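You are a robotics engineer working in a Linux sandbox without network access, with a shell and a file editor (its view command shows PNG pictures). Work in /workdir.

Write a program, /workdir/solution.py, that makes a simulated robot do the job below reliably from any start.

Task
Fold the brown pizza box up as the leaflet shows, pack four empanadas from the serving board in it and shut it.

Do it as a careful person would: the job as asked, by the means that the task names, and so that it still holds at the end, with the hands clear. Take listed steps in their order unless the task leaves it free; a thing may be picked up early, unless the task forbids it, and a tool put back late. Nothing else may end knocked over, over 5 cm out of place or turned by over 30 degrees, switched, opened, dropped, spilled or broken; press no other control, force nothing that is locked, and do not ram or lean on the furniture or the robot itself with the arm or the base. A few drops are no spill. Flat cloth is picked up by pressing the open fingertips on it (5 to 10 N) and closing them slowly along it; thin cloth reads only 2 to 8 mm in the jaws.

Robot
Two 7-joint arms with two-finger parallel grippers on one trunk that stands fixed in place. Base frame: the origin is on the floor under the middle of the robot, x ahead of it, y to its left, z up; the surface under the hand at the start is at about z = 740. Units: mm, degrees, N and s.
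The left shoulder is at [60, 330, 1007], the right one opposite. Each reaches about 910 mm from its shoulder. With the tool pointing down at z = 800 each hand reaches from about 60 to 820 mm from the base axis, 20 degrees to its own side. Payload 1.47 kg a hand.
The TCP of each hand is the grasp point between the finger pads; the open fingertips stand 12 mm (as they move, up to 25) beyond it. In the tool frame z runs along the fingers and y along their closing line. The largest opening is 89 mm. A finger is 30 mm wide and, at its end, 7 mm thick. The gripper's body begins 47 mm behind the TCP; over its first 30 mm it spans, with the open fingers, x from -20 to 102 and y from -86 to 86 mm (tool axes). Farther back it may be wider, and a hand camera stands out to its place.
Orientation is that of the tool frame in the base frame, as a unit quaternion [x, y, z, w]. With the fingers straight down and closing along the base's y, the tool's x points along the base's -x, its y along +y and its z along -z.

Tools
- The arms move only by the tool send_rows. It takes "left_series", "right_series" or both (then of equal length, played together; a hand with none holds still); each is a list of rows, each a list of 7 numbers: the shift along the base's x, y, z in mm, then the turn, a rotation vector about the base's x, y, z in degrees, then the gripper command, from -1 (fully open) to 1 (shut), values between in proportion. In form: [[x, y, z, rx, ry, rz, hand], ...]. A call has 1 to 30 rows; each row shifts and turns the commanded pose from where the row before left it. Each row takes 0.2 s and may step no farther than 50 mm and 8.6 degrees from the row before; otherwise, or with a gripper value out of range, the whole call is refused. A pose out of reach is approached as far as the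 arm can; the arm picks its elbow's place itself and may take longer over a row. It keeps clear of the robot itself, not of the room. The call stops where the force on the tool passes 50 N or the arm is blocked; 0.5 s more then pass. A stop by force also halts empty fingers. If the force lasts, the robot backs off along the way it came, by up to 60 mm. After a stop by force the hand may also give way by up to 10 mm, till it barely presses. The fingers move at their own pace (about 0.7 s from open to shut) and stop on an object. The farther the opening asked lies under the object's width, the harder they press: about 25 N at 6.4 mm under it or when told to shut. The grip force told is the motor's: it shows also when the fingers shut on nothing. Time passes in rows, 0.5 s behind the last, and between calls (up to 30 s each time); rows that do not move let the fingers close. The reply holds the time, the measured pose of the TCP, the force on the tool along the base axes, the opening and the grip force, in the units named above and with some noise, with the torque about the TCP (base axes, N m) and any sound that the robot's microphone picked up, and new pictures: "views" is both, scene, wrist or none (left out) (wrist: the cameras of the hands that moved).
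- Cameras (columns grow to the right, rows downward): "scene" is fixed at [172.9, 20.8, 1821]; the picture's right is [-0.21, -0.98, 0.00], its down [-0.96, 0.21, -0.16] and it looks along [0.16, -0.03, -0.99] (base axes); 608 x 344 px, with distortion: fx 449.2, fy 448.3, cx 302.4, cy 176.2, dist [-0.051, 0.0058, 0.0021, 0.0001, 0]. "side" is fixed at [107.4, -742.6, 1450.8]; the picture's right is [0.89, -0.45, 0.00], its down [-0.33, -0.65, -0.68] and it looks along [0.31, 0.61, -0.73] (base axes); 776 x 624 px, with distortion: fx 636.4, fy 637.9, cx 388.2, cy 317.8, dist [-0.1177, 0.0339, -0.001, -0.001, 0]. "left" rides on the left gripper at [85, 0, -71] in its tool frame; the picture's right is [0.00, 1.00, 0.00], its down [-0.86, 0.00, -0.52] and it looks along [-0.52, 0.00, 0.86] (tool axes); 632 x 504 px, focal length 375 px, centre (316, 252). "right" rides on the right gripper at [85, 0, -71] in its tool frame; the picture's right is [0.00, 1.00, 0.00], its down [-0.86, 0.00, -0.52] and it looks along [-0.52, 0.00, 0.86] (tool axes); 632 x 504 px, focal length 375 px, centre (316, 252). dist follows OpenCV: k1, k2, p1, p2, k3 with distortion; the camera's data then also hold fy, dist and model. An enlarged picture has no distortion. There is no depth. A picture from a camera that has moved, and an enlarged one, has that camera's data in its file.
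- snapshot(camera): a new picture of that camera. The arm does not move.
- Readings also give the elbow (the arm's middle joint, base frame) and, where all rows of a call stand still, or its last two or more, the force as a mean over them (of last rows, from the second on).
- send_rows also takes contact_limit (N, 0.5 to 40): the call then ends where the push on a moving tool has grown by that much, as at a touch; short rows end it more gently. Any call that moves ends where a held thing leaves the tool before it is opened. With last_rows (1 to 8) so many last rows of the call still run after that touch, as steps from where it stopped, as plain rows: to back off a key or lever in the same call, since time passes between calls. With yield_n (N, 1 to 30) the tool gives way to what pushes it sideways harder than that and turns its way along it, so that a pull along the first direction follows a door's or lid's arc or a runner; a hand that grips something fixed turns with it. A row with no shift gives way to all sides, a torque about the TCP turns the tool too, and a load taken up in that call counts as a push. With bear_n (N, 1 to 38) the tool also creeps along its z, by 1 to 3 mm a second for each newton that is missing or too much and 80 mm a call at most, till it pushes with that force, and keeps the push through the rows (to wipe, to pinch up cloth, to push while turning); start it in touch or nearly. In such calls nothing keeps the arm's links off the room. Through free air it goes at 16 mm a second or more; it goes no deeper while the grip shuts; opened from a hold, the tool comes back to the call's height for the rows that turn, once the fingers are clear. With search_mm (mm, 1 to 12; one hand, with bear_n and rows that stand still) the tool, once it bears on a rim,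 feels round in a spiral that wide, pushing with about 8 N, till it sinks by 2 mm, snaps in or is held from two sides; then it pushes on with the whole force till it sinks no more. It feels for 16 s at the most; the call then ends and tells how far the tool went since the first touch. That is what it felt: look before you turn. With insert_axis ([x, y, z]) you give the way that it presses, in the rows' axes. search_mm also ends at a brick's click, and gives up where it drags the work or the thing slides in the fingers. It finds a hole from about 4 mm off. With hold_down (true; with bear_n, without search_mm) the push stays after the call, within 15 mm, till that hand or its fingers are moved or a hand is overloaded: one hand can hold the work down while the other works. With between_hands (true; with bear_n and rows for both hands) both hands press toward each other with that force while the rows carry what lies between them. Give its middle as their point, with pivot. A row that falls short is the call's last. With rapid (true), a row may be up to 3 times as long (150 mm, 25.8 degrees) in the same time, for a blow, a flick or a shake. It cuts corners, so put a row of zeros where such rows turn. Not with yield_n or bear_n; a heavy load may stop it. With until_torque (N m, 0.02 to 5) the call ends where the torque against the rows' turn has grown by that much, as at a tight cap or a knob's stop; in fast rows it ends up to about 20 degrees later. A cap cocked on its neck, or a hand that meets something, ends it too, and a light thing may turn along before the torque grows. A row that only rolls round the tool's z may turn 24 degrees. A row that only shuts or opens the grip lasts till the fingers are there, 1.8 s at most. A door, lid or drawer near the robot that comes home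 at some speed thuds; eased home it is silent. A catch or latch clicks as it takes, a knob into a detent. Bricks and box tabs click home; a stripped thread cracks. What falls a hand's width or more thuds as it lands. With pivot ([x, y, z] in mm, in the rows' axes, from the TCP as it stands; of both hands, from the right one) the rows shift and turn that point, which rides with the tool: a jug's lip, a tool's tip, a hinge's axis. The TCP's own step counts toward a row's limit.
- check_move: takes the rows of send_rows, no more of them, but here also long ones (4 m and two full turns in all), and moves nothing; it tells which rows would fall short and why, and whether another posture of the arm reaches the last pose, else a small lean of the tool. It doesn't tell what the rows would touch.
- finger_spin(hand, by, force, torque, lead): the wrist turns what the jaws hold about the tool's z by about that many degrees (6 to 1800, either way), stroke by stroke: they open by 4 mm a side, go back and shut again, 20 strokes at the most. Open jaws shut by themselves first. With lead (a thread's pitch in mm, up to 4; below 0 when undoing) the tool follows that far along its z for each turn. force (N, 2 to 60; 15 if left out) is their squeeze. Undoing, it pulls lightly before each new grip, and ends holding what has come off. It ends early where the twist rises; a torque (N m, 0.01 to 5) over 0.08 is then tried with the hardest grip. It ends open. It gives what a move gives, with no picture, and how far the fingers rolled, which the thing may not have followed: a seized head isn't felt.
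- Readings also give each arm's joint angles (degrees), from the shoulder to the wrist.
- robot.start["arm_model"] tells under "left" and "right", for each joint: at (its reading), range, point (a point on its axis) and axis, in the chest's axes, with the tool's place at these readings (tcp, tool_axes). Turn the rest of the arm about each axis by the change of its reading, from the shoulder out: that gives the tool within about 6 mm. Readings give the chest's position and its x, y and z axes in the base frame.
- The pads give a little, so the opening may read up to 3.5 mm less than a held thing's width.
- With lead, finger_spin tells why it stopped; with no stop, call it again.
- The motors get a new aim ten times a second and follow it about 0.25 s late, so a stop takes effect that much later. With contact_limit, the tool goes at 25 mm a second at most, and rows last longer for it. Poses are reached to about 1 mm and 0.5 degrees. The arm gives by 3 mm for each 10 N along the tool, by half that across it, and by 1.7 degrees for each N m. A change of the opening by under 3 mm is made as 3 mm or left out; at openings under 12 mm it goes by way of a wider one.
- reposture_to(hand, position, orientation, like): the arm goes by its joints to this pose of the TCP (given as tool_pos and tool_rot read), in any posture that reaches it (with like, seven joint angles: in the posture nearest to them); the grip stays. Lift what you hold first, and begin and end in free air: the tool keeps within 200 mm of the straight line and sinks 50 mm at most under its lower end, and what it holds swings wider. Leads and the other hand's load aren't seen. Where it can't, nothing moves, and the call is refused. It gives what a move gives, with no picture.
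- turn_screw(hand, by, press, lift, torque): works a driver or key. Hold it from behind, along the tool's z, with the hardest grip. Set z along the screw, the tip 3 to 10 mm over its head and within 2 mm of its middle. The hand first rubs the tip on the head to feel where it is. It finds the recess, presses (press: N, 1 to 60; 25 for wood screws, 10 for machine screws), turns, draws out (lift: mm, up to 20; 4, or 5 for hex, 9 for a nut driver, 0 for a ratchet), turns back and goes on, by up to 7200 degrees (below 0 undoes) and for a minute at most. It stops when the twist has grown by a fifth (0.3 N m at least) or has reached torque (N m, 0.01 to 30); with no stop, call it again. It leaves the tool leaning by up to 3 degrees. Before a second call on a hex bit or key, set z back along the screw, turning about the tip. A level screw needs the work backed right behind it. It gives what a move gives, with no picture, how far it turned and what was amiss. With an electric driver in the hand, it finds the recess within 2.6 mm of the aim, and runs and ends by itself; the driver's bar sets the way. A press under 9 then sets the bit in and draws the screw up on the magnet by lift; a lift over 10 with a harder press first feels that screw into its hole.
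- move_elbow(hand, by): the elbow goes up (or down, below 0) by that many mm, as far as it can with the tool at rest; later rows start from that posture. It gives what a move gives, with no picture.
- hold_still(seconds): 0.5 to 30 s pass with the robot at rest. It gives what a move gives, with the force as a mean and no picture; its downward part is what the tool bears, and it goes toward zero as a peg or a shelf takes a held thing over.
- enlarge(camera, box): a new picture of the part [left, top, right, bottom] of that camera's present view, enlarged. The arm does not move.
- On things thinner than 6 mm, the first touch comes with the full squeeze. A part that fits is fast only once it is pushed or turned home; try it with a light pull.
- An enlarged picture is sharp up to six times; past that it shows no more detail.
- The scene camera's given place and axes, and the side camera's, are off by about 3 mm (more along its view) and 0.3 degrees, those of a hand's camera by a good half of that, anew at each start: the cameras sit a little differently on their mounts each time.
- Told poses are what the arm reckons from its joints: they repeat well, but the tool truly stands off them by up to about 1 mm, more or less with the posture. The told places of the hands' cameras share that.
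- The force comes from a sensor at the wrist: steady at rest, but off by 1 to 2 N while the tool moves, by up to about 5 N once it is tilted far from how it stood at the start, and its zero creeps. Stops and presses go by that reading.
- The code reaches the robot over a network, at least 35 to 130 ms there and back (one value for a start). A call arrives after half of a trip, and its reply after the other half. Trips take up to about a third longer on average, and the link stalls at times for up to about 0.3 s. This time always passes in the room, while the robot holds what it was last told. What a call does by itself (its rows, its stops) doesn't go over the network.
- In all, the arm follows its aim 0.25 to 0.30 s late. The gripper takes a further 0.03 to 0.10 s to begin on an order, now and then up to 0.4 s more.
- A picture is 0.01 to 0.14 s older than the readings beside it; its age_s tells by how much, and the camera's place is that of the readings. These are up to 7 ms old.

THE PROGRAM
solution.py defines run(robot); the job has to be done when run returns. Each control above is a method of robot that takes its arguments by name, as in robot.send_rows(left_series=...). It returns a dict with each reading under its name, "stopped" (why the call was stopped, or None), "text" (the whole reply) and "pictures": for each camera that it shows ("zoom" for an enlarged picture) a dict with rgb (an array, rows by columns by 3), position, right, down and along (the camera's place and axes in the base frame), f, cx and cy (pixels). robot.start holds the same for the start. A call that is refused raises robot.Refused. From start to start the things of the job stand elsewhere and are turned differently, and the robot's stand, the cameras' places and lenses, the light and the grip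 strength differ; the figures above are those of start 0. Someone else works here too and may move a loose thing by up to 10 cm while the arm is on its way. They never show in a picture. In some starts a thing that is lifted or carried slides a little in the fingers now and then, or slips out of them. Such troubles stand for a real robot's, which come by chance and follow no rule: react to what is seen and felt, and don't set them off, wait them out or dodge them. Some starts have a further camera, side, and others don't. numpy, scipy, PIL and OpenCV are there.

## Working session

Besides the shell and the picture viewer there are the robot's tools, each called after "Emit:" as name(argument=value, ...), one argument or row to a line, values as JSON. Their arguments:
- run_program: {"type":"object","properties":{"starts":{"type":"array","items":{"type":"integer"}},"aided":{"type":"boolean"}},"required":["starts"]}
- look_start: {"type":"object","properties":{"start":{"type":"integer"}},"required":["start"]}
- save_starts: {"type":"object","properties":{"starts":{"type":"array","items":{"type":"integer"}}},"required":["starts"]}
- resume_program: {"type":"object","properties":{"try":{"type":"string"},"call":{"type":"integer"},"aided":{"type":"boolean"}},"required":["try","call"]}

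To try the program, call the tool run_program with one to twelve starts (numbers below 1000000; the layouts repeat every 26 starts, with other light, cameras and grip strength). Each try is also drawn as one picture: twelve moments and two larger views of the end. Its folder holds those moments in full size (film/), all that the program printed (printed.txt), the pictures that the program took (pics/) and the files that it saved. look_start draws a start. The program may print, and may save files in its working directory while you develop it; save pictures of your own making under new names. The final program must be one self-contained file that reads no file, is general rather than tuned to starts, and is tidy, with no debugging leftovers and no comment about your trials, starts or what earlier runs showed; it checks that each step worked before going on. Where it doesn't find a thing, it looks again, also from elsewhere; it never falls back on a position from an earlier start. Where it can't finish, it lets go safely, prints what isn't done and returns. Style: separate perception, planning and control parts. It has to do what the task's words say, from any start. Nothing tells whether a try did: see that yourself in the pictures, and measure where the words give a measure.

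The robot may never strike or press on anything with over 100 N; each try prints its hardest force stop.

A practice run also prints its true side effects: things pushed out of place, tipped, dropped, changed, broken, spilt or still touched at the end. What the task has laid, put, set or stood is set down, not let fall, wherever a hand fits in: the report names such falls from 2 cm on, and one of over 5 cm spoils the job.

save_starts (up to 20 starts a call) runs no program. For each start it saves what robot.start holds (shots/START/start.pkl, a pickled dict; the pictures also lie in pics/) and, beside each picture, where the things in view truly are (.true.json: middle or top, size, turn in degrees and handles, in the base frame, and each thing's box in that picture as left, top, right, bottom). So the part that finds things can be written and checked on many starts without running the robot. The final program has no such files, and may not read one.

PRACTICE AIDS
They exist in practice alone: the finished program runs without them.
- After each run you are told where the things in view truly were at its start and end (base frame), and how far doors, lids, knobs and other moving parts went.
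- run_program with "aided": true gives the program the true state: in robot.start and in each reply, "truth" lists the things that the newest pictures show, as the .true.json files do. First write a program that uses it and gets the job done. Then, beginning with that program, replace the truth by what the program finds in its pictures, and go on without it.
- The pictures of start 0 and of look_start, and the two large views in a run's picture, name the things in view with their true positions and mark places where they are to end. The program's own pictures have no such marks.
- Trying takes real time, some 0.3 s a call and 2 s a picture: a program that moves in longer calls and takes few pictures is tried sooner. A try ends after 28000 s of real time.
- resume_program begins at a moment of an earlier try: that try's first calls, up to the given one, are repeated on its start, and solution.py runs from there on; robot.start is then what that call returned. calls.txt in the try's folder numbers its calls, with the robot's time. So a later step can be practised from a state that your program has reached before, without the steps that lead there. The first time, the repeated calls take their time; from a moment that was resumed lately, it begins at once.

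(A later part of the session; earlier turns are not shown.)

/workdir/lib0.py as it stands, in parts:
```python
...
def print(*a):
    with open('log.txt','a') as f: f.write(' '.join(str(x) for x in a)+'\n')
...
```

```bash
cd /workdir && ls && cat lib0.py
```

```text
crop.py
e1.py
e10.py
e11.py
e12.py
e13.py
e14.py
e15.py
e16.py
e17.py
e18.py
e19.py
e2.py
e3.py
e4.py
e5.py
e6.py
e7.py
e8.py
e9.py
fitk.py
geo.py
kin.py
lib0.py
mont.py
my
pics
rect.py
runs
shots
solution.py
start0
steps.py
steps_onehand.py
summ.py
import json, math, time
import numpy as np, cv2
from scipy.spatial.transform import Rotation as Rot

def rotv(v): return Rot.from_rotvec(np.radians(v)).as_matrix()
def rvec(R): return np.degrees(Rot.from_matrix(R).as_rotvec())
def unit(v): v=np.asarray(v,float); return v/np.linalg.norm(v)
def Rz(a): return rotv([0,0,a])
def tip_len(w): return 59.1+55*math.sqrt(1-((w/2-9)/55)**2)+61-150
def grip_cmd(w): return float(np.clip(1-2*w/88.9,-1,1))
def down(phi):
    c,s=math.cos(math.radians(phi)),math.sin(math.radians(phi))
    return np.array([[c,s,0],[s,-c,0],[0,0,-1.]])

np.set_printoptions(suppress=True,linewidth=200)
def print(*a):
    with open('log.txt','a') as f: f.write(' '.join(str(x) for x in a)+'\n')
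def lean(phi,toward,deg):
    '''tool pointing down, camera to azimuth phi, its body leaning to azimuth toward'''
    t=math.radians(toward)
    return rotv(np.array([-math.sin(t),math.cos(t),0])*deg)@down(phi)
T0=time.time()
class Rig:
    def __init__(s,robot):
        s.robot=robot; s.calls=0; s.r=robot.start; s.pos={}; s.rot={}; s.w={}; s.truth={}
        for h in ('left','right'):
            s.sync(h); s.w[h]=s.r[h+'_opening']
        s.note(robot.start)
    def note(s,r):
        for t in r.get('truth',[]) or []:
            s.truth[t['name'].replace('brown pizza box','').strip() or 'box']=t
    def sync(s,h):
        s.pos[h]=np.array(s.r[h+'_tool_pos'],float); s.rot[h]=Rot.from_quat(s.r[h+'_tool_rot']).as_matrix()
    def rows(s,h,way,step=40,turn=8):
        p,R,w=s.pos[h],s.rot[h],s.w[h]; out=[]
        for t in way:
            q,Q,g=t[:3]
            q=p if q is None else np.asarray(q,float); Q=R if Q is None else Q; g=w if g is None else g
            rv=rvec(Q@R.T); n=max(1,int(math.ceil(max(np.linalg.norm(q-p)/step,np.linalg.norm(rv)/turn))),t[3] if len(t)>3 else 1)
            for i in range(n): out.append([*((q-p)/n),*(rv/n),grip_cmd(w+(g-w)*(i+1)/n)])
            p,R,w=q,Q,g
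        return out,(p,R,w)
    def go(s,left=None,right=None,step=40,turn=8,**kw):
        ser={};end={}
        for h,way in (('left',left),('right',right)):
            if way: ser[h],end[h]=s.rows(h,way,step,turn)
        n=max(len(v) for v in ser.values())
        for h in ser: ser[h]+= [[0]*6+[ser[h][-1][6]]]*(n-len(ser[h]))
        for i in range(0,n,30):
            t0=time.time()
            s.r=s.robot.send_rows(**{h+'_series':[[float(x) for x in row] for row in v[i:i+30]] for h,v in ser.items()},**kw)
            s.note(s.r); s.calls+=1
            for l in s.r['text'].split('\n'):
                if any(k in l for k in ('click','thud','sound','heard','crack','short')): print('  >>',l[:160])
            if s.r['stopped']:
                'as much as was asked' in s.r['stopped'] or print('STOP',s.r['stopped'][:130])
                for h in ser: s.sync(h); s.w[h]=end[h][2]
                return s.r
        for h in ser:
            s.pos[h],s.rot[h],s.w[h]=end[h]
            if 'bear_n' in kw: s.sync(h)
        return s.r
    def snap(s,*cams):
        for c in cams:
            r=s.robot.snapshot(camera=c); s.note(r)
        return r
    def box(s):
        t=s.truth['box']; s.c=np.array([*t['centre'][:2],740.]); s.yaw=t['yaw']%360; s.B=Rz(s.yaw)
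    def P(s,u,v,w): return s.c+s.B@np.array([u,v,w],float)
    def L(s,p): return s.B.T@(np.asarray(p)-s.c)
    def say(s,tag,hands=('left','right')):
        o=f"[{tag}] t={s.r['clock']} wall={time.time()-T0:.0f}"
        for h in hands:
            o+=f" | {h[0]} p{np.round(s.L(s.r[h+'_tool_pos']),1)} e{np.round(s.B.T@(s.r[h+'_tool_pos']-s.pos[h]),1)} F{np.round(s.B.T@np.array(s.r[h+'_ft_force']),1)} o{s.r[h+'_opening']}"
        print(o)
        for h in hands:
            with open('data.jsonl','a') as f: f.write(json.dumps(dict(h=h,tag=tag,cp=list(s.pos[h]),cr=s.rot[h].tolist(),**{k:np.asarray(s.r[h+'_'+k]).tolist() for k in ('tool_pos','tool_rot','ft_force','torque','joint angles')}))+'\n')
    def angles(s):
        b=s.truth['box']
        print('   ',b['centre'],b['yaw'],b['tilt'],{k:t['now'] for k,t in s.truth.items() if 'now' in t and abs(t['now'])>0.5})
    def zoom(s,cam,p,half=120):
        c=s.cam(cam); d=np.asarray(p)-c['position']; z=d@c['along']
        x=c['cx']+c['f']*(d@c['right'])/z; y=c['cy']+c['f']*(d@c['down'])/z; k=half*c['f']/z
        H,W=c['rgb'].shape[:2]
        r=s.robot.enlarge(camera=cam,box=[int(max(0,x-k)),int(max(0,y-k*H/W)),int(min(W,x+k)),int(min(H,y+k*H/W))]); s.note(r); return r

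    def T(s,u,v,w,R,wd=0,off=(0,0)):
        """pose that puts the tool point (off x, off y, fingertip) on the box point"""
        R=s.B@R
        return (s.P(u,v,w)-R@np.array([off[0],off[1],tip_len(wd)]),R,wd)
    def press(s,h,n):
        r=s.go(**{h:[(None,None,None,6)]},bear_n=n,hold_down=True); return r
    def still(s,t=0.6):
        s.r=s.robot.hold_still(seconds=t); s.note(s.r)
        for h in ('left','right'):
            if h+'_mean force' in s.r: s.r[h+'_ft_force']=s.r[h+'_mean force']

    def F(s,h): return s.B.T@np.array(s.r[h+'_ft_force'])
    def shift(s,h,d,step=40,**kw):
        return s.go(**{h:[(s.pos[h]+s.B@np.array(d,float),None,None)]},step=step,**kw)
    def fix(s,h,t):
        s.sync(h); return s.go(**{h:[t]})
    def touch(s,h,d,n=2,step=0.35):
        return s.shift(h,d,step,contact_limit=n)

    def cam(s,name):
        if not hasattr(s,'cams'): s.cams=dict(s.robot.start.get('pictures') or {})
        if name not in s.cams: s.cams[name]=s.snap(name)['pictures'][name]
        return s.cams[name]
    def inward(s,h):
        d=SH[h]-s.pos[h]; d[2]=0; return unit(d)
    def hold(s,h,u,v,R,n=30,w=3,wd=88.9,via=90):
        low=min((R@np.array([x,y,0]))[2] for x in (-14,14) for y in (-6-wd/2,6+wd/2))
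        s.sync(h); s.go(**{h:[s.T(u,v,via,R,wd)]}); s.go(**{h:[s.T(u,v,w+4-low,R,wd)]})
        p=s.pos[h]+[0,0,-4]; q=p+np.array([0,0,-0.5*n])+s.inward(h)*0.17*n
        s.go(**{h:[(p+[0,0,-1],None,None,4),(q,None,None,5)]}); keep=s.pos[h]
        s.go(**{h:[(None,None,None,5)]},bear_n=float(n),hold_down=True); s.pos[h]=keep
        s.free=getattr(s,'free',{}); s.free[h]=p; s.say('held',[h]); s.box()
    def unhold(s,h,up=90,then=()):
        s.go(**{h:[(s.free[h]+[0,0,2],None,None,3),(s.free[h]+[0,0,up],None,None),*then]}); s.sync(h)
    def now(s,k): return s.truth[k]['now'] if k in s.truth else None
SH={'left':np.array([60,330,1007.]),'right':np.array([60,-330,1007.])}
```

```bash
cd /workdir && cat steps.py && for f in e15.py e16.py e17.py e18.py e19.py; do echo "#### $f"; cat $f; done
```

```text
def park(g,h,wd=50): return g.T(40,260,130,down(-90 if h=='right' else 0),wd) if h=='right' else g.T(40,-260,130,down(-20),wd)
def lift_edge(g,h,name,T,n,L,push=15,top=52):
    """T(n,w): pose with the finger's leading edge at distance n from the crease; returns True if the flap came up"""
    n=np.array([*n,0.]); up=np.array([0,0,1.])
    for k in range(3):
        g.sync(h); g.go(**{h:[T(L+7,60 if k==0 else 12),T(L+7,4)]})
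        c=-0.2*((g.B@n)@-g.inward(h))
        g.go(**{h:[(*T(L+7,-0.4),5),(*T(L+1,-0.8),4),(*T(L-5,-0.8+10*c),4)]}); g.say('push0',[h])
        for i in range(4):
            f=g.F(h)@n; fz=g.F(h)[2]
            if f>push-1.5 and fz<5: break
            d=np.clip(push-f,0,8); g.shift(h,-n*0.5*d+up*(c*d+0.4*(fz-2)),2); g.say('push',[h])
        p=g.pos[h]; arc=lambda t:-n*L*(1-math.cos(math.radians(t)))+up*(L*math.sin(math.radians(t))+min(0.5,t/4))
        g.go(**{h:[(p+g.B@arc(t),None,None) for t in np.arange(4,top+1,4)]}); g.say('arc %s'%g.now(name),[h])
        if g.F(h)@n>2: return True
        g.go(**{h:[T(L+7,40)]})
def turn_to(g,h,t,*phis): g.go(**{h:[(t[0],g.B@down(p),t[2]) for p in phis]})
def tipw(g,h): return g.r[h+'_tool_pos'][2]-740-24.4
def fold_side(g,sg,v=10):
    name='right side' if sg>0 else 'left side'
    g.hold('left',-sg*62,v-25,down(0 if sg<0 else 180))
    R=lean(0 if sg>0 else 180,180 if sg>0 else 0,2)
    def T(n,w): return g.T(sg*(121.5+n),v,w,R,0,(-15,0))
    g.go(right=[T(55,130)])
    lift_edge(g,'right',name,T,(sg,0),48.5)
    g.go(right=[T(13,36),T(-10,36),T(-46,36),T(-51,26),T(-54,16),T(-55,11)],step=5); g.say('over %s'%g.now(name),['right'])
    for i in range(4):
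        if tipw(g,'right')<18.6 or g.F('right')[2]>33: break
        g.shift('right',[-sg*0.5,0,-4],2); g.say('press %s'%g.now(name),['right'])
    g.go(right=[T(-48,36),T(-15,38),(*T(0,38),4),(*T(14,38),6),T(25,45)],step=8); g.go(right=[T(35,130),park(g,'right',0)]); g.angles()
    g.unhold('left'); g.box()
def fold_ear(g,h,sg,end,phi,top=160):
    """sg: +1 right side; end: -1 front, +1 back"""
    name=('right' if sg>0 else 'left')+(' front ear' if end<0 else ' back ear')
    R=down(phi)
    def T(a,r,w=8):
        a=math.radians(a); return g.T(sg*(121.5-r*math.sin(a)),end*(78.2+r*math.cos(a)),w,R)
    g.sync(h); g.go(**{h:[T(-80,62,110)]}); g.go(**{h:[T(-80,62)]})
    g.go(**{h:[T(a,46) for a in np.linspace(-65,top,18)]}); g.say('ear %s side %s'%(g.now(name),g.now(name.split()[0]+' side')),[h])
    g.go(**{h:[T(a,46) for a in np.linspace(top-10,35,8)]+[T(35,46,110)]}); g.angles()
def ang(g,*ks): return ' '.join('%s=%s'%(''.join(w[0] for w in k.split()),g.now(k)) for k in ks)
FRONT=('front wall','wall top','inner wall','left side','right side','left front ear','right front ear')
BACK=('back wall','lid','lid flap','left lid wing','right lid wing','left back ear','right back ear')
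cs=lambda a:math.cos(math.radians(a))
sn=lambda a:math.sin(math.radians(a))
U=np.array([1.,0,0])
def lid_frame(bw,ld):
    return np.array([0,81.5+48.2*cs(bw),1.5+48.2*sn(bw)]),np.array([0,cs(bw+ld),sn(bw+ld)]),np.array([0,-sn(bw+ld),cs(bw+ld)])
def frame(x,z): return np.array([x,np.cross(z,x),z]).T
def pinch_front(g,u=0):
    R=down(180)
    g.go(left=[g.T(u,-78,75,R,30)]); g.go(left=[g.T(u,-78,22,R,30)],step=15); t=g.T(u,-78,22,R,10); g.go(left=[(t[0],t[1],0,5)]); g.say('pinch',['left'])
def crease_wing(g,sg,top=105):
    H,a,m=lid_frame(g.now('back wall'),g.now('lid')); name=('right' if sg>0 else 'left')+' lid wing'
    def T(t,al,wd,r=30):
        d=sg*cs(t)*U+sn(t)*m
        return g.T(*(H+sg*116.6*U+al*a+r*d),frame(d,-a),wd)
    g.go(right=[T(0,215,40)]); g.go(right=[T(0,120,40)],step=20); g.go(right=[(*T(0,120,0),5)]); g.say('pinched '+ang(g,*BACK[:5]),['right'])
    g.go(right=[T(t,120,0) for t in np.linspace(7,top/2,7)]); g.say('half '+ang(g,*BACK[:5]),['right'])
    g.go(right=[T(t,120,0) for t in np.linspace(top/2+7,top,7)]); g.say('turned '+ang(g,*BACK[:5]),['right']); g.snap('side')
    g.go(right=[T(t,120,0) for t in np.linspace(top-7,top/2,7)]); g.go(right=[(*T(top/2,120,25),4),T(top/2,215,25)],step=25); g.say('left it '+ang(g,*BACK[:5]),['right'])
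#### e15.py
def run(robot):
    g=Rig(robot); g.box()
    g.go(right=[park(g,'right',0)],left=[park(g,'left',88.9)]); g.snap('scene','side')
    fold_side(g,-1); g.snap('side')
    turn_to(g,'left',g.T(0,-60,100,down(0),88.9),90,180)
    fold_side(g,1); g.go(left=[g.T(40,-260,130,down(90),0)]); g.snap('side','scene'); g.angles(); print('CALL',g.calls)
    g.go(right=[park(g,'right',88.9)[:1]+(g.B@down(180),88.9),g.T(0,130,130,down(90),88.9)])
    g.hold('right',-20,68,lean(90,90,15),30)
    g.snap('side')
    fold_ear(g,'left',1,-1,30,135); g.snap('side')
    fold_ear(g,'left',-1,-1,150,135); g.go(left=[g.T(0,-200,130,down(210)),g.T(0,-200,130,down(270))]); g.snap('side','scene'); g.angles(); g.box()
    R=lean(270,90,2)
    def T(n,w): return g.T(0,-(81.5+n),w,R,0,(-15,0))
    lift_edge(g,'left','front wall',T,(0,-1),100,15); print(ang(g,*FRONT))
    g.go(left=[T(35,80),T(15,82)],step=8); print(ang(g,*FRONT))
    g.go(left=[T(50,78),T(95,70),T(95,120)],step=10); g.go(left=[g.T(15,-175,110,down(180))]); g.snap('scene'); print(ang(g,*FRONT))
#### e16.py
def run(robot):
    g=Rig(robot); g.snap('side','scene'); g.box(); u=15
    R=down(180)
    def T(ni,w,no=None):
        """inner pad plane at ni, outer pad plane at no (n: in front of the front crease)"""
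        no=ni if no is None else no
        return g.T(u,-(81.5+(ni+no)/2),w,R,no-ni)
    def step(tag,way,zoom=False,**k):
        g.go(left=way,**k); g.say(tag+' '+ang(g,*FRONT),['left'])
        if zoom: g.zoom('side',g.P(0,-80,30),170); g.snap('scene')
    c,s=lambda a:math.cos(math.radians(a)),lambda a:math.sin(math.radians(a))
    g.go(left=[T(105,110),T(105,48)])
    step('up',[T(100*c(a)+8.5,100*s(a)-9) for a in range(35,91,5)])
    for a0,a1 in ((5,20),(28,45),(52,68),(75,90)):
        step('roll %d'%a1,[T(7-4-42*s(a)+1.5*c(a),49+42*c(a)+5*s(a)) for a in np.linspace(a0,a1,4)],a1 in(45,90))
    step('open',[(*T(-38,55,12),5)])
    step('down',[T(-36,44,12),T(-34,35,5)],True,step=4)
    step('in',[T(-26,22,3)],step=4)
    step('in',[T(-16,16,2)],True,step=4)
    t=T(-8.5,16,1.5); step('shut',[(t[0],t[1],0,6)],True)
#### e17.py
def run(robot):
    g=Rig(robot); g.snap('side','scene'); g.box(); u=15
    R=down(180)
    def T(ni,w,no=None):
        no=ni if no is None else no
        return g.T(u,-(81.5+(ni+no)/2),w,R,no-ni)
    def step(tag,way,zoom=False,**k):
        g.go(left=way,**k); g.say(tag+' '+ang(g,*FRONT[:3])+' grip %s'%g.r['left_gripper_force'],['left'])
    g.w['left']=19
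    step('wider',[(*T(-27,22,4),3)])
    step('low',[(*T(-27,6,4),6)])
    t=T(-18,6,2); step('shut',[(t[0],t[1],0,6)])
    for i in range(3):
        step('push',[(g.pos['left']+g.B@np.array([0,-4,0.]),None,0,3)])
        if g.r['left_opening']<13: break
    g.zoom('side',g.P(0,-80,30),170); g.snap('scene')
#### e18.py
def run(robot):
    g=Rig(robot); g.snap('side','scene'); g.box(); u=15
    R=down(180)
    def T(ni,w,no=None):
        no=ni if no is None else no
        return g.T(u,-(81.5+(ni+no)/2),w,R,no-ni)
    def step(tag,way,zoom=False,**k):
        g.go(left=way,**k); g.say(tag+' '+ang(g,*FRONT[:3])+' grip %s'%g.r['left_gripper_force'],['left'])
    g.w['left']=0
    step('still',[(None,None,0,3)])
    step('open',[(None,None,20,5)])
    step('up',[T(-14,60,7)],step=15)
    step('shut',[(*T(-4,60),4)])
    for w in (52,49,46,43):
        step('press %d'%w,[(*T(-4,w),4)])
    step('off',[T(-4,70)]); print(g.r['text'])
    g.zoom('side',g.P(0,-80,30),170); g.snap('scene')
#### e19.py
def run(robot):
    g=Rig(robot); g.snap('side','scene'); g.box()
    g.go(right=[(g.pos['right']+[0,0,20],None,88.9,4),(g.pos['right']+[0,0,120],None,0)],left=[(g.pos['left']+[0,0,15],None,0)]); g.sync('left'); g.sync('right'); g.box()
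    pinch_front(g); g.snap('side'); g.box()
    fold_ear(g,'right',1,1,90,148)
    fold_ear(g,'right',-1,1,90,148)
    R=lean(90,270,2)
    def T(n,w): return g.T(0,81.5+n,w,R,0,(-15,0))
    g.go(right=[T(250,110)]); g.snap('side'); g.box()
    g.go(right=[T(249,30),T(249,4)]); g.go(right=[(*T(249,-0.4),5),(*T(243,-0.6),4),(*T(232,-1),5)]); g.say('push',['right'])
    for a0,a1 in((2,10),(14,30),(35,55)):
        g.go(right=[T(232*cs(t),232*sn(t)) for t in np.linspace(a0,a1,5)]); g.say('lift '+ang(g,*BACK),['right'])
    for t in (70,85,100,115):
        g.go(right=[T(215*cs(t-7),215*sn(t-7)),T(215*cs(t),215*sn(t))]); g.say('lift '+ang(g,*BACK),['right'])
        if t==100: break
    g.go(right=[T(215*cs(t),215*sn(t)) for t in range(90,40,-10)]+[T(200,150),T(220,260)]); g.snap('side'); g.say('rest '+ang(g,*BACK))
```

```bash
cd /workdir && cat runs/024_start15/log.txt; ls runs/024_start15 runs/024_start15/pics | head -50; tail -5 runs/024_start15/calls.txt; cat shots/15/pics/*side*.true.json | head -150
```

```text
[pinch] t=212.5 wall=88 | l p[ -0.  -78.1  47.3] e[-0.  -0.1  0.3] F[0.  0.2 0.3] o9.6
[ear 166.7 side 89.1] t=221.5 wall=128 | r p[97.3 39.7 32.1] e[ 0.2  0.5 -0.3] F[-0.7  0.2 -0.1] o0.0
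    [425.0, -180.0, 742.0] -175.0 0 {'wall top': 81.0, 'inner wall': 99.5, 'front wall': 89.6, 'left back ear': -37.0, 'left front ear': 89.6, 'left side': 89.1, 'right side': 89.1, 'right back ear': 85.6}
[ear 167.9 side 89.2] t=232.3 wall=176 | r p[-97.   38.9  31.4] e[ 0.1 -0.3 -1. ] F[ 0.3  0.6 -0.4] o0.0
    [425.0, -180.0, 742.0] -175.0 0 {'wall top': 81.0, 'inner wall': 99.5, 'front wall': 89.6, 'left back ear': 85.9, 'left front ear': 89.6, 'left side': 89.2, 'right side': 89.1, 'right back ear': 85.6}
[push] t=242.2 wall=224 | r p[ -0.6 333.2  25.1] e[-0.6  5.6  1.2] F[0.1 8.5 3.9] o0.0
[lift bw=4.7 l=6.0 lf=-0.0 llw=0.1 rlw=0.1 lbe=85.8 rbe=85.6] t=243.9 wall=234 | r p[ -0.1 328.7  64.7] e[-0.1  4.5 -0.5] F[-0.6  7.8  0.2] o0.0
[lift bw=11.4 l=21.5 lf=2.6 llw=0.1 rlw=0.1 lbe=85.8 rbe=85.6] t=245.5 wall=242 | r p[  0.  299.6 140.9] e[0.  3.1 0. ] F[-0.4  6.2  2.4] o0.0
[lift bw=-0.6 l=7.6 lf=1.0 llw=0.1 rlw=0.1 lbe=85.8 rbe=85.6] t=247.2 wall=250 | r p[  0.5 228.8 214. ] e[ 0.5  0.1 -0.9] F[-0.2  0.3 -0.2] o0.0
[lift bw=-0.5 l=7.8 lf=1.0 llw=0.1 rlw=0.1 lbe=85.8 rbe=85.6] t=248.2 wall=254 | r p[ -0.2 169.5 226.5] e[-0.2  0.3 -0.4] F[-0.1  0.2 -0.3] o0.0
[lift bw=-0.5 l=7.8 lf=1.0 llw=0.1 rlw=0.1 lbe=85.8 rbe=85.6] t=249.3 wall=259 | r p[  0.2 114.4 239.1] e[0.2 0.  0.1] F[-0.1  0.6 -0.3] o0.0
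[lift bw=-0.5 l=7.9 lf=1.0 llw=0.1 rlw=0.1 lbe=85.8 rbe=85.6] t=250.3 wall=263 | r p[  0.   58.9 236.2] e[ 0.   0.6 -0.4] F[ 0.   0.2 -0.2] o0.0
[rest bw=-0.5 l=8.0 lf=1.0 llw=0.1 rlw=0.1 lbe=85.8 rbe=85.5] t=252.9 wall=274 | l p[ -0.9 -78.8  47.4] e[0.2 0.1 0.4] F[-0.3  0.3  0.4] o9.6 | r p[ -0.1 315.7 284.7] e[-0.1  0.1 -0.2] F[-0.5 -0.1 -0.2] o0.0
runs/024_start15:
calls.txt
data.jsonl
film
film.png
log.txt
pics
printed.txt
solution.py

runs/024_start15/pics:
155_scene.json
155_scene.png
156_side.json
156_side.png
157_scene.json
157_scene.png
162_side.json
162_side.png
174_side.json
174_side.png
185_side.json
185_side.png
144 248.2 s send_rows
145 249.3 s send_rows
146 250.3 s send_rows
147 252.9 s send_rows
148 253.1 s snapshot
{"time_s": 0.0, "things": [{"name": "brown pizza box", "centre": [424.0, -174.0, 741.0], "size": [243.0, 163.0, 3.0], "yaw": -175.0, "tilt": 0, "foot_top_z": [740.0, 743.0], "box": [255, 253, 465, 405]}, {"name": "empanada", "centre": [411.0, 253.0, 766.0], "size": [104.0, 46.0, 27.0], "yaw": -144.0, "tilt": 0, "foot_top_z": [752.0, 779.0], "box": [218, 127, 261, 165]}, {"name": "brown pizza box inside", "top": [424.0, -176.0, 743.0], "size": [216.0, 126.0], "yaw": -175.0}, {"name": "empanada", "centre": [355.0, 305.0, 766.0], "size": [104.0, 46.0, 27.0], "yaw": -135.0, "tilt": 0, "foot_top_z": [752.0, 779.0], "box": [180, 120, 219, 160]}, {"name": "empanada", "centre": [455.0, 190.0, 766.0], "size": [104.0, 46.0, 27.0], "yaw": -137.0, "tilt": 0, "foot_top_z": [752.0, 779.0], "box": [257, 138, 297, 179]}, {"name": "empanada", "centre": [508.0, 136.0, 766.0], "size": [104.0, 46.0, 27.0], "yaw": -142.0, "tilt": 0, "foot_top_z": [752.0, 779.0], "box": [298, 151, 340, 187]}, {"name": "brown pizza box left side", "centre": [569.0, -161.0, 741.0], "moves":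 "turns", "axis": [0.09, -1.0, 0.0], "pivot": [545.0, -163.0, 741.0], "now": 0.0, "shut_open": [90.0, 0.0], "box": [402, 242, 491, 322]}, {"name": "brown pizza box back wall", "centre": [434.0, -279.0, 741.0], "moves": "turns", "axis": [-1.0, -0.09, 0.0], "pivot": [431.0, -255.0, 741.0], "now": -0.0, "shut_open": [90.0, 0.0], "box": [313, 324, 487, 433]}, {"name": "brown pizza box left back ear", "centre": [578.0, -266.0, 741.0], "handles": [[571.0, -287.0, 741.0]], "moves": "turns", "axis": [-1.0, -0.09, 0.0], "pivot": [577.0, -239.0, 741.0], "now": 0.0, "shut_open": [90.0, 0.0], "box": [466, 308, 508, 349]}, {"name": "brown pizza box front wall", "centre": [415.0, -68.0, 741.0], "moves": "turns", "axis": [1.0, 0.09, 0.0], "pivot": [417.0, -93.0, 741.0], "now": -0.0, "shut_open": [90.0, 0.0], "box": [240, 233, 400, 321]}, {"name": "brown pizza box left front ear", "centre": [560.0, -54.0, 741.0], "handles": [[548.0, -32.0, 741.0]], "moves": "turns", "axis": [1.0, 0.09, 0.0], "pivot": [563.0, -83.0, 741.0], "now": -0.0, "shut_open": [90.0, 0.0], "box": [382, 222, 426, 253]}, {"name": "brown pizza box wall top", "centre": [412.0, -41.0, 741.0], "moves": "turns", "axis": [1.0, 0.09, 0.0], "pivot": [413.0, -45.0, 741.0], "now": -0.0, "shut_open": [90.0, 0.0], "box": [241, 232, 381, 298]}, {"name": "serving board", "centre": [431.0, 223.0, 746.0], "size": [140.0, 310.0, 12.0], "yaw": -139.0, "tilt": 0, "foot_top_z": [740.0, 752.0], "box": [162, 116, 358, 210]}, {"name": "brown pizza box inner wall", "centre": [410.0, -15.0, 741.0], "handles": [[409.0, 1.0, 741.0]], "moves": "turns", "axis": [1.0, 0.09, 0.0], "pivot": [412.0, -38.0, 741.0], "now": -0.0, "shut_open": [90.0, 0.0], "box": [230, 216, 380, 295]}, {"name": "brown pizza box lid", "centre": [442.0, -379.0, 741.0], "moves":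 "turns", "axis": [-1.0, -0.09, 0.0], "pivot": [436.0, -303.0, 741.0], "now": 0.0, "shut_open": [90.0, 0.0], "box": [335, 348, 559, 528]}, {"name": "brown pizza box right side", "centre": [279.0, -187.0, 741.0], "moves": "turns", "axis": [-0.09, 1.0, 0.0], "pivot": [303.0, -185.0, 741.0], "now": 0.0, "shut_open": [90.0, 0.0], "box": [226, 322, 312, 421]}]}
```

View /workdir/start0/pics/000_side.png

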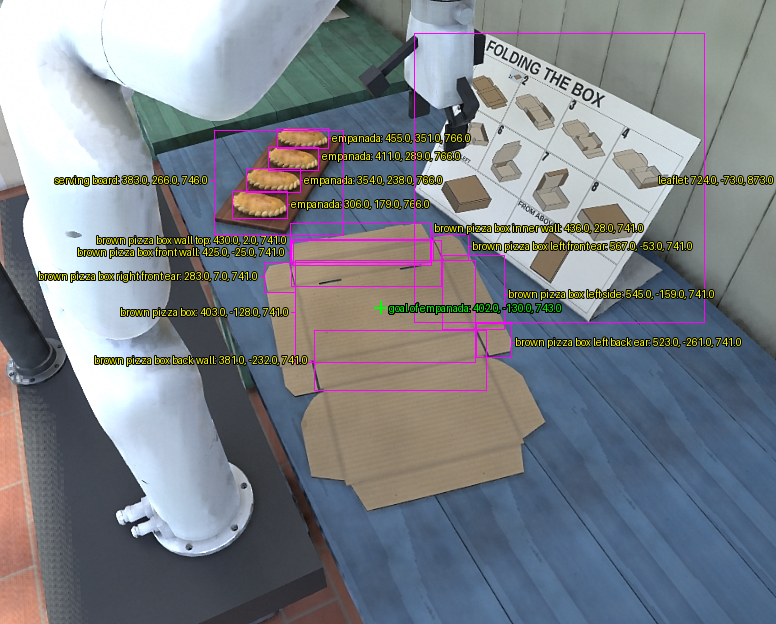

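View /workdir/runs/024_start15/pics/185_side.png

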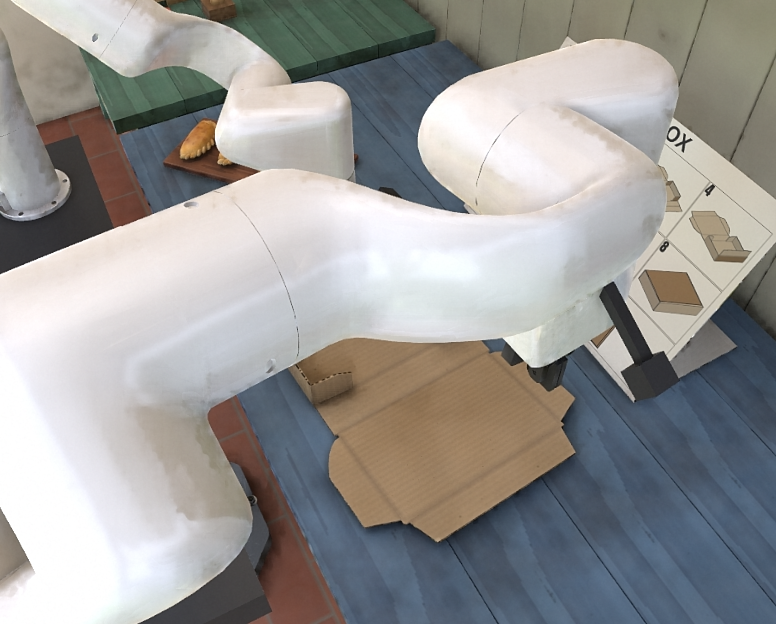

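```bash
cd /workdir && cat crop.py mont.py rect.py kin.py; python3 - <<'E'
import json
for f in ['shots/15/pics/'+x for x in __import__('os').listdir('shots/15/pics') if x.endswith('true.json')]:
    d=json.load(open(f))
    for t in d['things']:
        if 'shut_open' in t: print(t['name'],t['shut_open'],t.get('handles'))
    print()
E
```

```text
import sys,cv2,glob,numpy as np
from rect import loadcam,project
# crop.py run cols half cx cy pics...  : crops round a base-frame point
def crops(files,P,half=230,size=500,cols=3,out='my/m.png'):
    ims=[]
    for f in files:
        im=cv2.imread(f); c=loadcam(f)
        if 'zoom' in f: t=cv2.resize(im,(size,int(size*im.shape[0]/im.shape[1])),interpolation=cv2.INTER_AREA)
        else:
            x,y=project(c,np.array([P],float))[0]; d=np.linalg.norm(np.array(P)-np.array(c['position'])); k=half*c['f']/d; s=size/(2*k)
            t=cv2.warpAffine(im,np.array([[s,0,size/2-s*x],[0,s,size*0.4-s*y]]),(size,int(size*0.8)),flags=cv2.INTER_CUBIC)
        t=cv2.copyMakeBorder(t,0,max(0,int(size*0.82)-t.shape[0]),0,0,cv2.BORDER_CONSTANT)[:int(size*0.82)]
        cv2.putText(t,f.split('/')[-1][:-4],(4,14),0,0.5,(0,255,255),1); ims.append(t)
    while len(ims)%cols: ims.append(ims[0]*0)
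    cv2.imwrite(out,np.vstack([np.hstack(ims[i:i+cols]) for i in range(0,len(ims),cols)]))
if __name__=='__main__':
    run=sorted(glob.glob('runs/*'))[-1] if sys.argv[1]=='-' else glob.glob('runs/%s*'%sys.argv[1])[0]
    fs=[f for p in sys.argv[6:] for f in sorted(glob.glob(run+'/pics/*%s*.png'%p))]
    cols=int(sys.argv[2]); crops(fs,[float(sys.argv[4]),float(sys.argv[5]),760],float(sys.argv[3]),min(700,1400//cols),cols); print(len(fs))
import sys,cv2,numpy as np
def mont(files,cols,w,out,labels=None):
    ims=[]
    for i,f in enumerate(files):
        im=cv2.imread(f) if isinstance(f,str) else f
        if im is None: continue
        h=int(im.shape[0]*w/im.shape[1]); im=cv2.resize(im,(w,h),interpolation=cv2.INTER_AREA)
        if labels: cv2.putText(im,str(labels[i]),(4,16),0,0.55,(0,255,255),2)
        ims.append(im)
    H=max(i.shape[0] for i in ims)
    rows=(len(ims)+cols-1)//cols
    M=np.zeros((rows*H,cols*w,3),np.uint8)
    for i,im in enumerate(ims):
        M[(i//cols)*H:(i//cols)*H+im.shape[0],(i%cols)*w:(i%cols+1)*w]=im
    cv2.imwrite(out,M)
if __name__=='__main__':
    mont(sys.argv[4:],int(sys.argv[2]),int(sys.argv[3]),sys.argv[1],[f.split('/')[-1][:-4] for f in sys.argv[4:]])
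import json,cv2,numpy as np
def loadcam(f):
    c=json.load(open(f[:-4]+'.json')); c={k:(np.array(v) if isinstance(v,list) else v) for k,v in c.items()}
    c['rgb']=cv2.imread(f)[:,:,::-1].copy(); return c
def project(c,P):
    d=P-c['position']; z=d@c['along']; x=d@c['right']/z; y=d@c['down']/z
    if 'dist' in c:
        k1,k2,p1,p2,k3=c['dist']; r2=x*x+y*y; k=1+k1*r2+k2*r2*r2+k3*r2**3
        x,y=x*k+2*p1*x*y+p2*(r2+2*x*x),y*k+p1*(r2+2*y*y)+2*p2*x*y
    return np.stack([c['cx']+c['f']*x,c['cy']+c.get('fy',c['f'])*y],-1)
def rect(c,cen,yaw,z,ur,vr,s):
    a=np.radians(yaw); U,V=np.meshgrid(np.arange(ur[0],ur[1],1/s),np.arange(vr[0],vr[1],1/s),indexing='ij')
    P=np.stack([cen[0]+U*np.cos(a)-V*np.sin(a),cen[1]+U*np.sin(a)+V*np.cos(a),np.full_like(U,z)],-1)
    p=project(c,P).astype(np.float32)-0.5
    return cv2.remap(c['rgb'][:,:,::-1],p[...,0],p[...,1],cv2.INTER_CUBIC)
if __name__=='__main__':
    s=3.4
    a=rect(loadcam('runs/004_start15/pics/002_right.png'),(424,-174),185.2,743,(-180,180),(-200,340),s)
    b=rect(loadcam('runs/004_start15/pics/003_right.png'),(424,-174),185.2,743,(-180,180),(-200,340),s)
    k=int(260*s); a[:,k:]=b[:,k:]
    for v in range(-200,340,20):
        x=int((v+200)*s); cv2.putText(a,str(v),(x-12,int(180*s)),0,0.4,(0,0,0),1)
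        for u in range(-180,180,20): cv2.circle(a,(x,int((u+180)*s)),1,(0,0,255),-1)
    for u in range(-180,180,20): cv2.putText(a,str(u),(int(200*s)+4,int((u+180)*s)+4),0,0.4,(0,0,0),1)
    cv2.imwrite('my/m.png',a)
import numpy as np, math
from scipy.spatial.transform import Rotation as Rot
class Arm:
    def __init__(s,start,h):
        m=start['arm_model'][h]; C=np.array(start['chest axes']).T; o=np.array(start['chest position'])
        s.at=np.radians(m['at']); s.lo,s.hi=np.radians(m['range']).T
        s.pt=np.array(m['point'])@C.T+o; s.ax=np.array(m['axis'])@C.T; s.ax/=np.linalg.norm(s.ax,axis=1)[:,None]
        s.tcp=C@m['tcp']+o; s.R=C@np.array(m['tool_axes']).T
    def fk(s,q):
        R=np.eye(3); t=np.zeros(3); P=[];A=[]
        for p,a,d in zip(s.pt,s.ax,q-s.at):
            P.append(R@p+t); A.append(R@a)
            K=np.array([[0,-a[2],a[1]],[a[2],0,-a[0]],[-a[1],a[0],0]]); Q=np.eye(3)+math.sin(d)*K+(1-math.cos(d))*K@K
            t=t+R@(p-Q@p); R=R@Q
        p=R@s.tcp+t; P=np.array(P); A=np.array(A)
        return p,R@s.R,P,np.vstack([np.cross(A,p-P).T,A.T])
brown pizza box left side [90.0, 0.0] None
brown pizza box back wall [90.0, 0.0] None
brown pizza box left back ear [90.0, 0.0] [[571.0, -287.0, 741.0]]
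brown pizza box front wall [90.0, 0.0] None
brown pizza box left front ear [90.0, 0.0] [[548.0, -32.0, 741.0]]
brown pizza box wall top [90.0, 0.0] None
brown pizza box inner wall [90.0, 0.0] [[409.0, 1.0, 741.0]]
brown pizza box lid [90.0, 0.0] None
brown pizza box right side [90.0, 0.0] None

brown pizza box left side [90.0, 0.0] None
brown pizza box back wall [90.0, 0.0] None
brown pizza box left back ear [90.0, 0.0] [[571.0, -287.0, 741.0]]
brown pizza box front wall [90.0, 0.0] None
brown pizza box left front ear [90.0, 0.0] [[548.0, -32.0, 741.0]]
brown pizza box wall top [90.0, 0.0] None
brown pizza box inner wall [90.0, 0.0] [[409.0, 1.0, 741.0]]
brown pizza box lid [90.0, 0.0] None
brown pizza box right side [90.0, 0.0] None

brown pizza box left side [90.0, 0.0] None
brown pizza box back wall [90.0, 0.0] None
brown pizza box left back ear [90.0, 0.0] [[571.0, -287.0, 741.0]]
brown pizza box front wall [90.0, 0.0] None
brown pizza box left front ear [90.0, 0.0] [[548.0, -32.0, 741.0]]
brown pizza box wall top [90.0, 0.0] None
brown pizza box inner wall [90.0, 0.0] [[409.0, 1.0, 741.0]]
brown pizza box lid [90.0, 0.0] None
brown pizza box right side [90.0, 0.0] None

brown pizza box left side [90.0, 0.0] None
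brown pizza box back wall [90.0, 0.0] None
brown pizza box left back ear [90.0, 0.0] [[571.0, -287.0, 741.0]]
brown pizza box front wall [90.0, 0.0] None
brown pizza box left front ear [90.0, 0.0] [[548.0, -32.0, 741.0]]
brown pizza box wall top [90.0, 0.0] None
brown pizza box inner wall [90.0, 0.0] [[409.0, 1.0, 741.0]]
brown pizza box lid [90.0, 0.0] None
brown pizza box right side [90.0, 0.0] None
```

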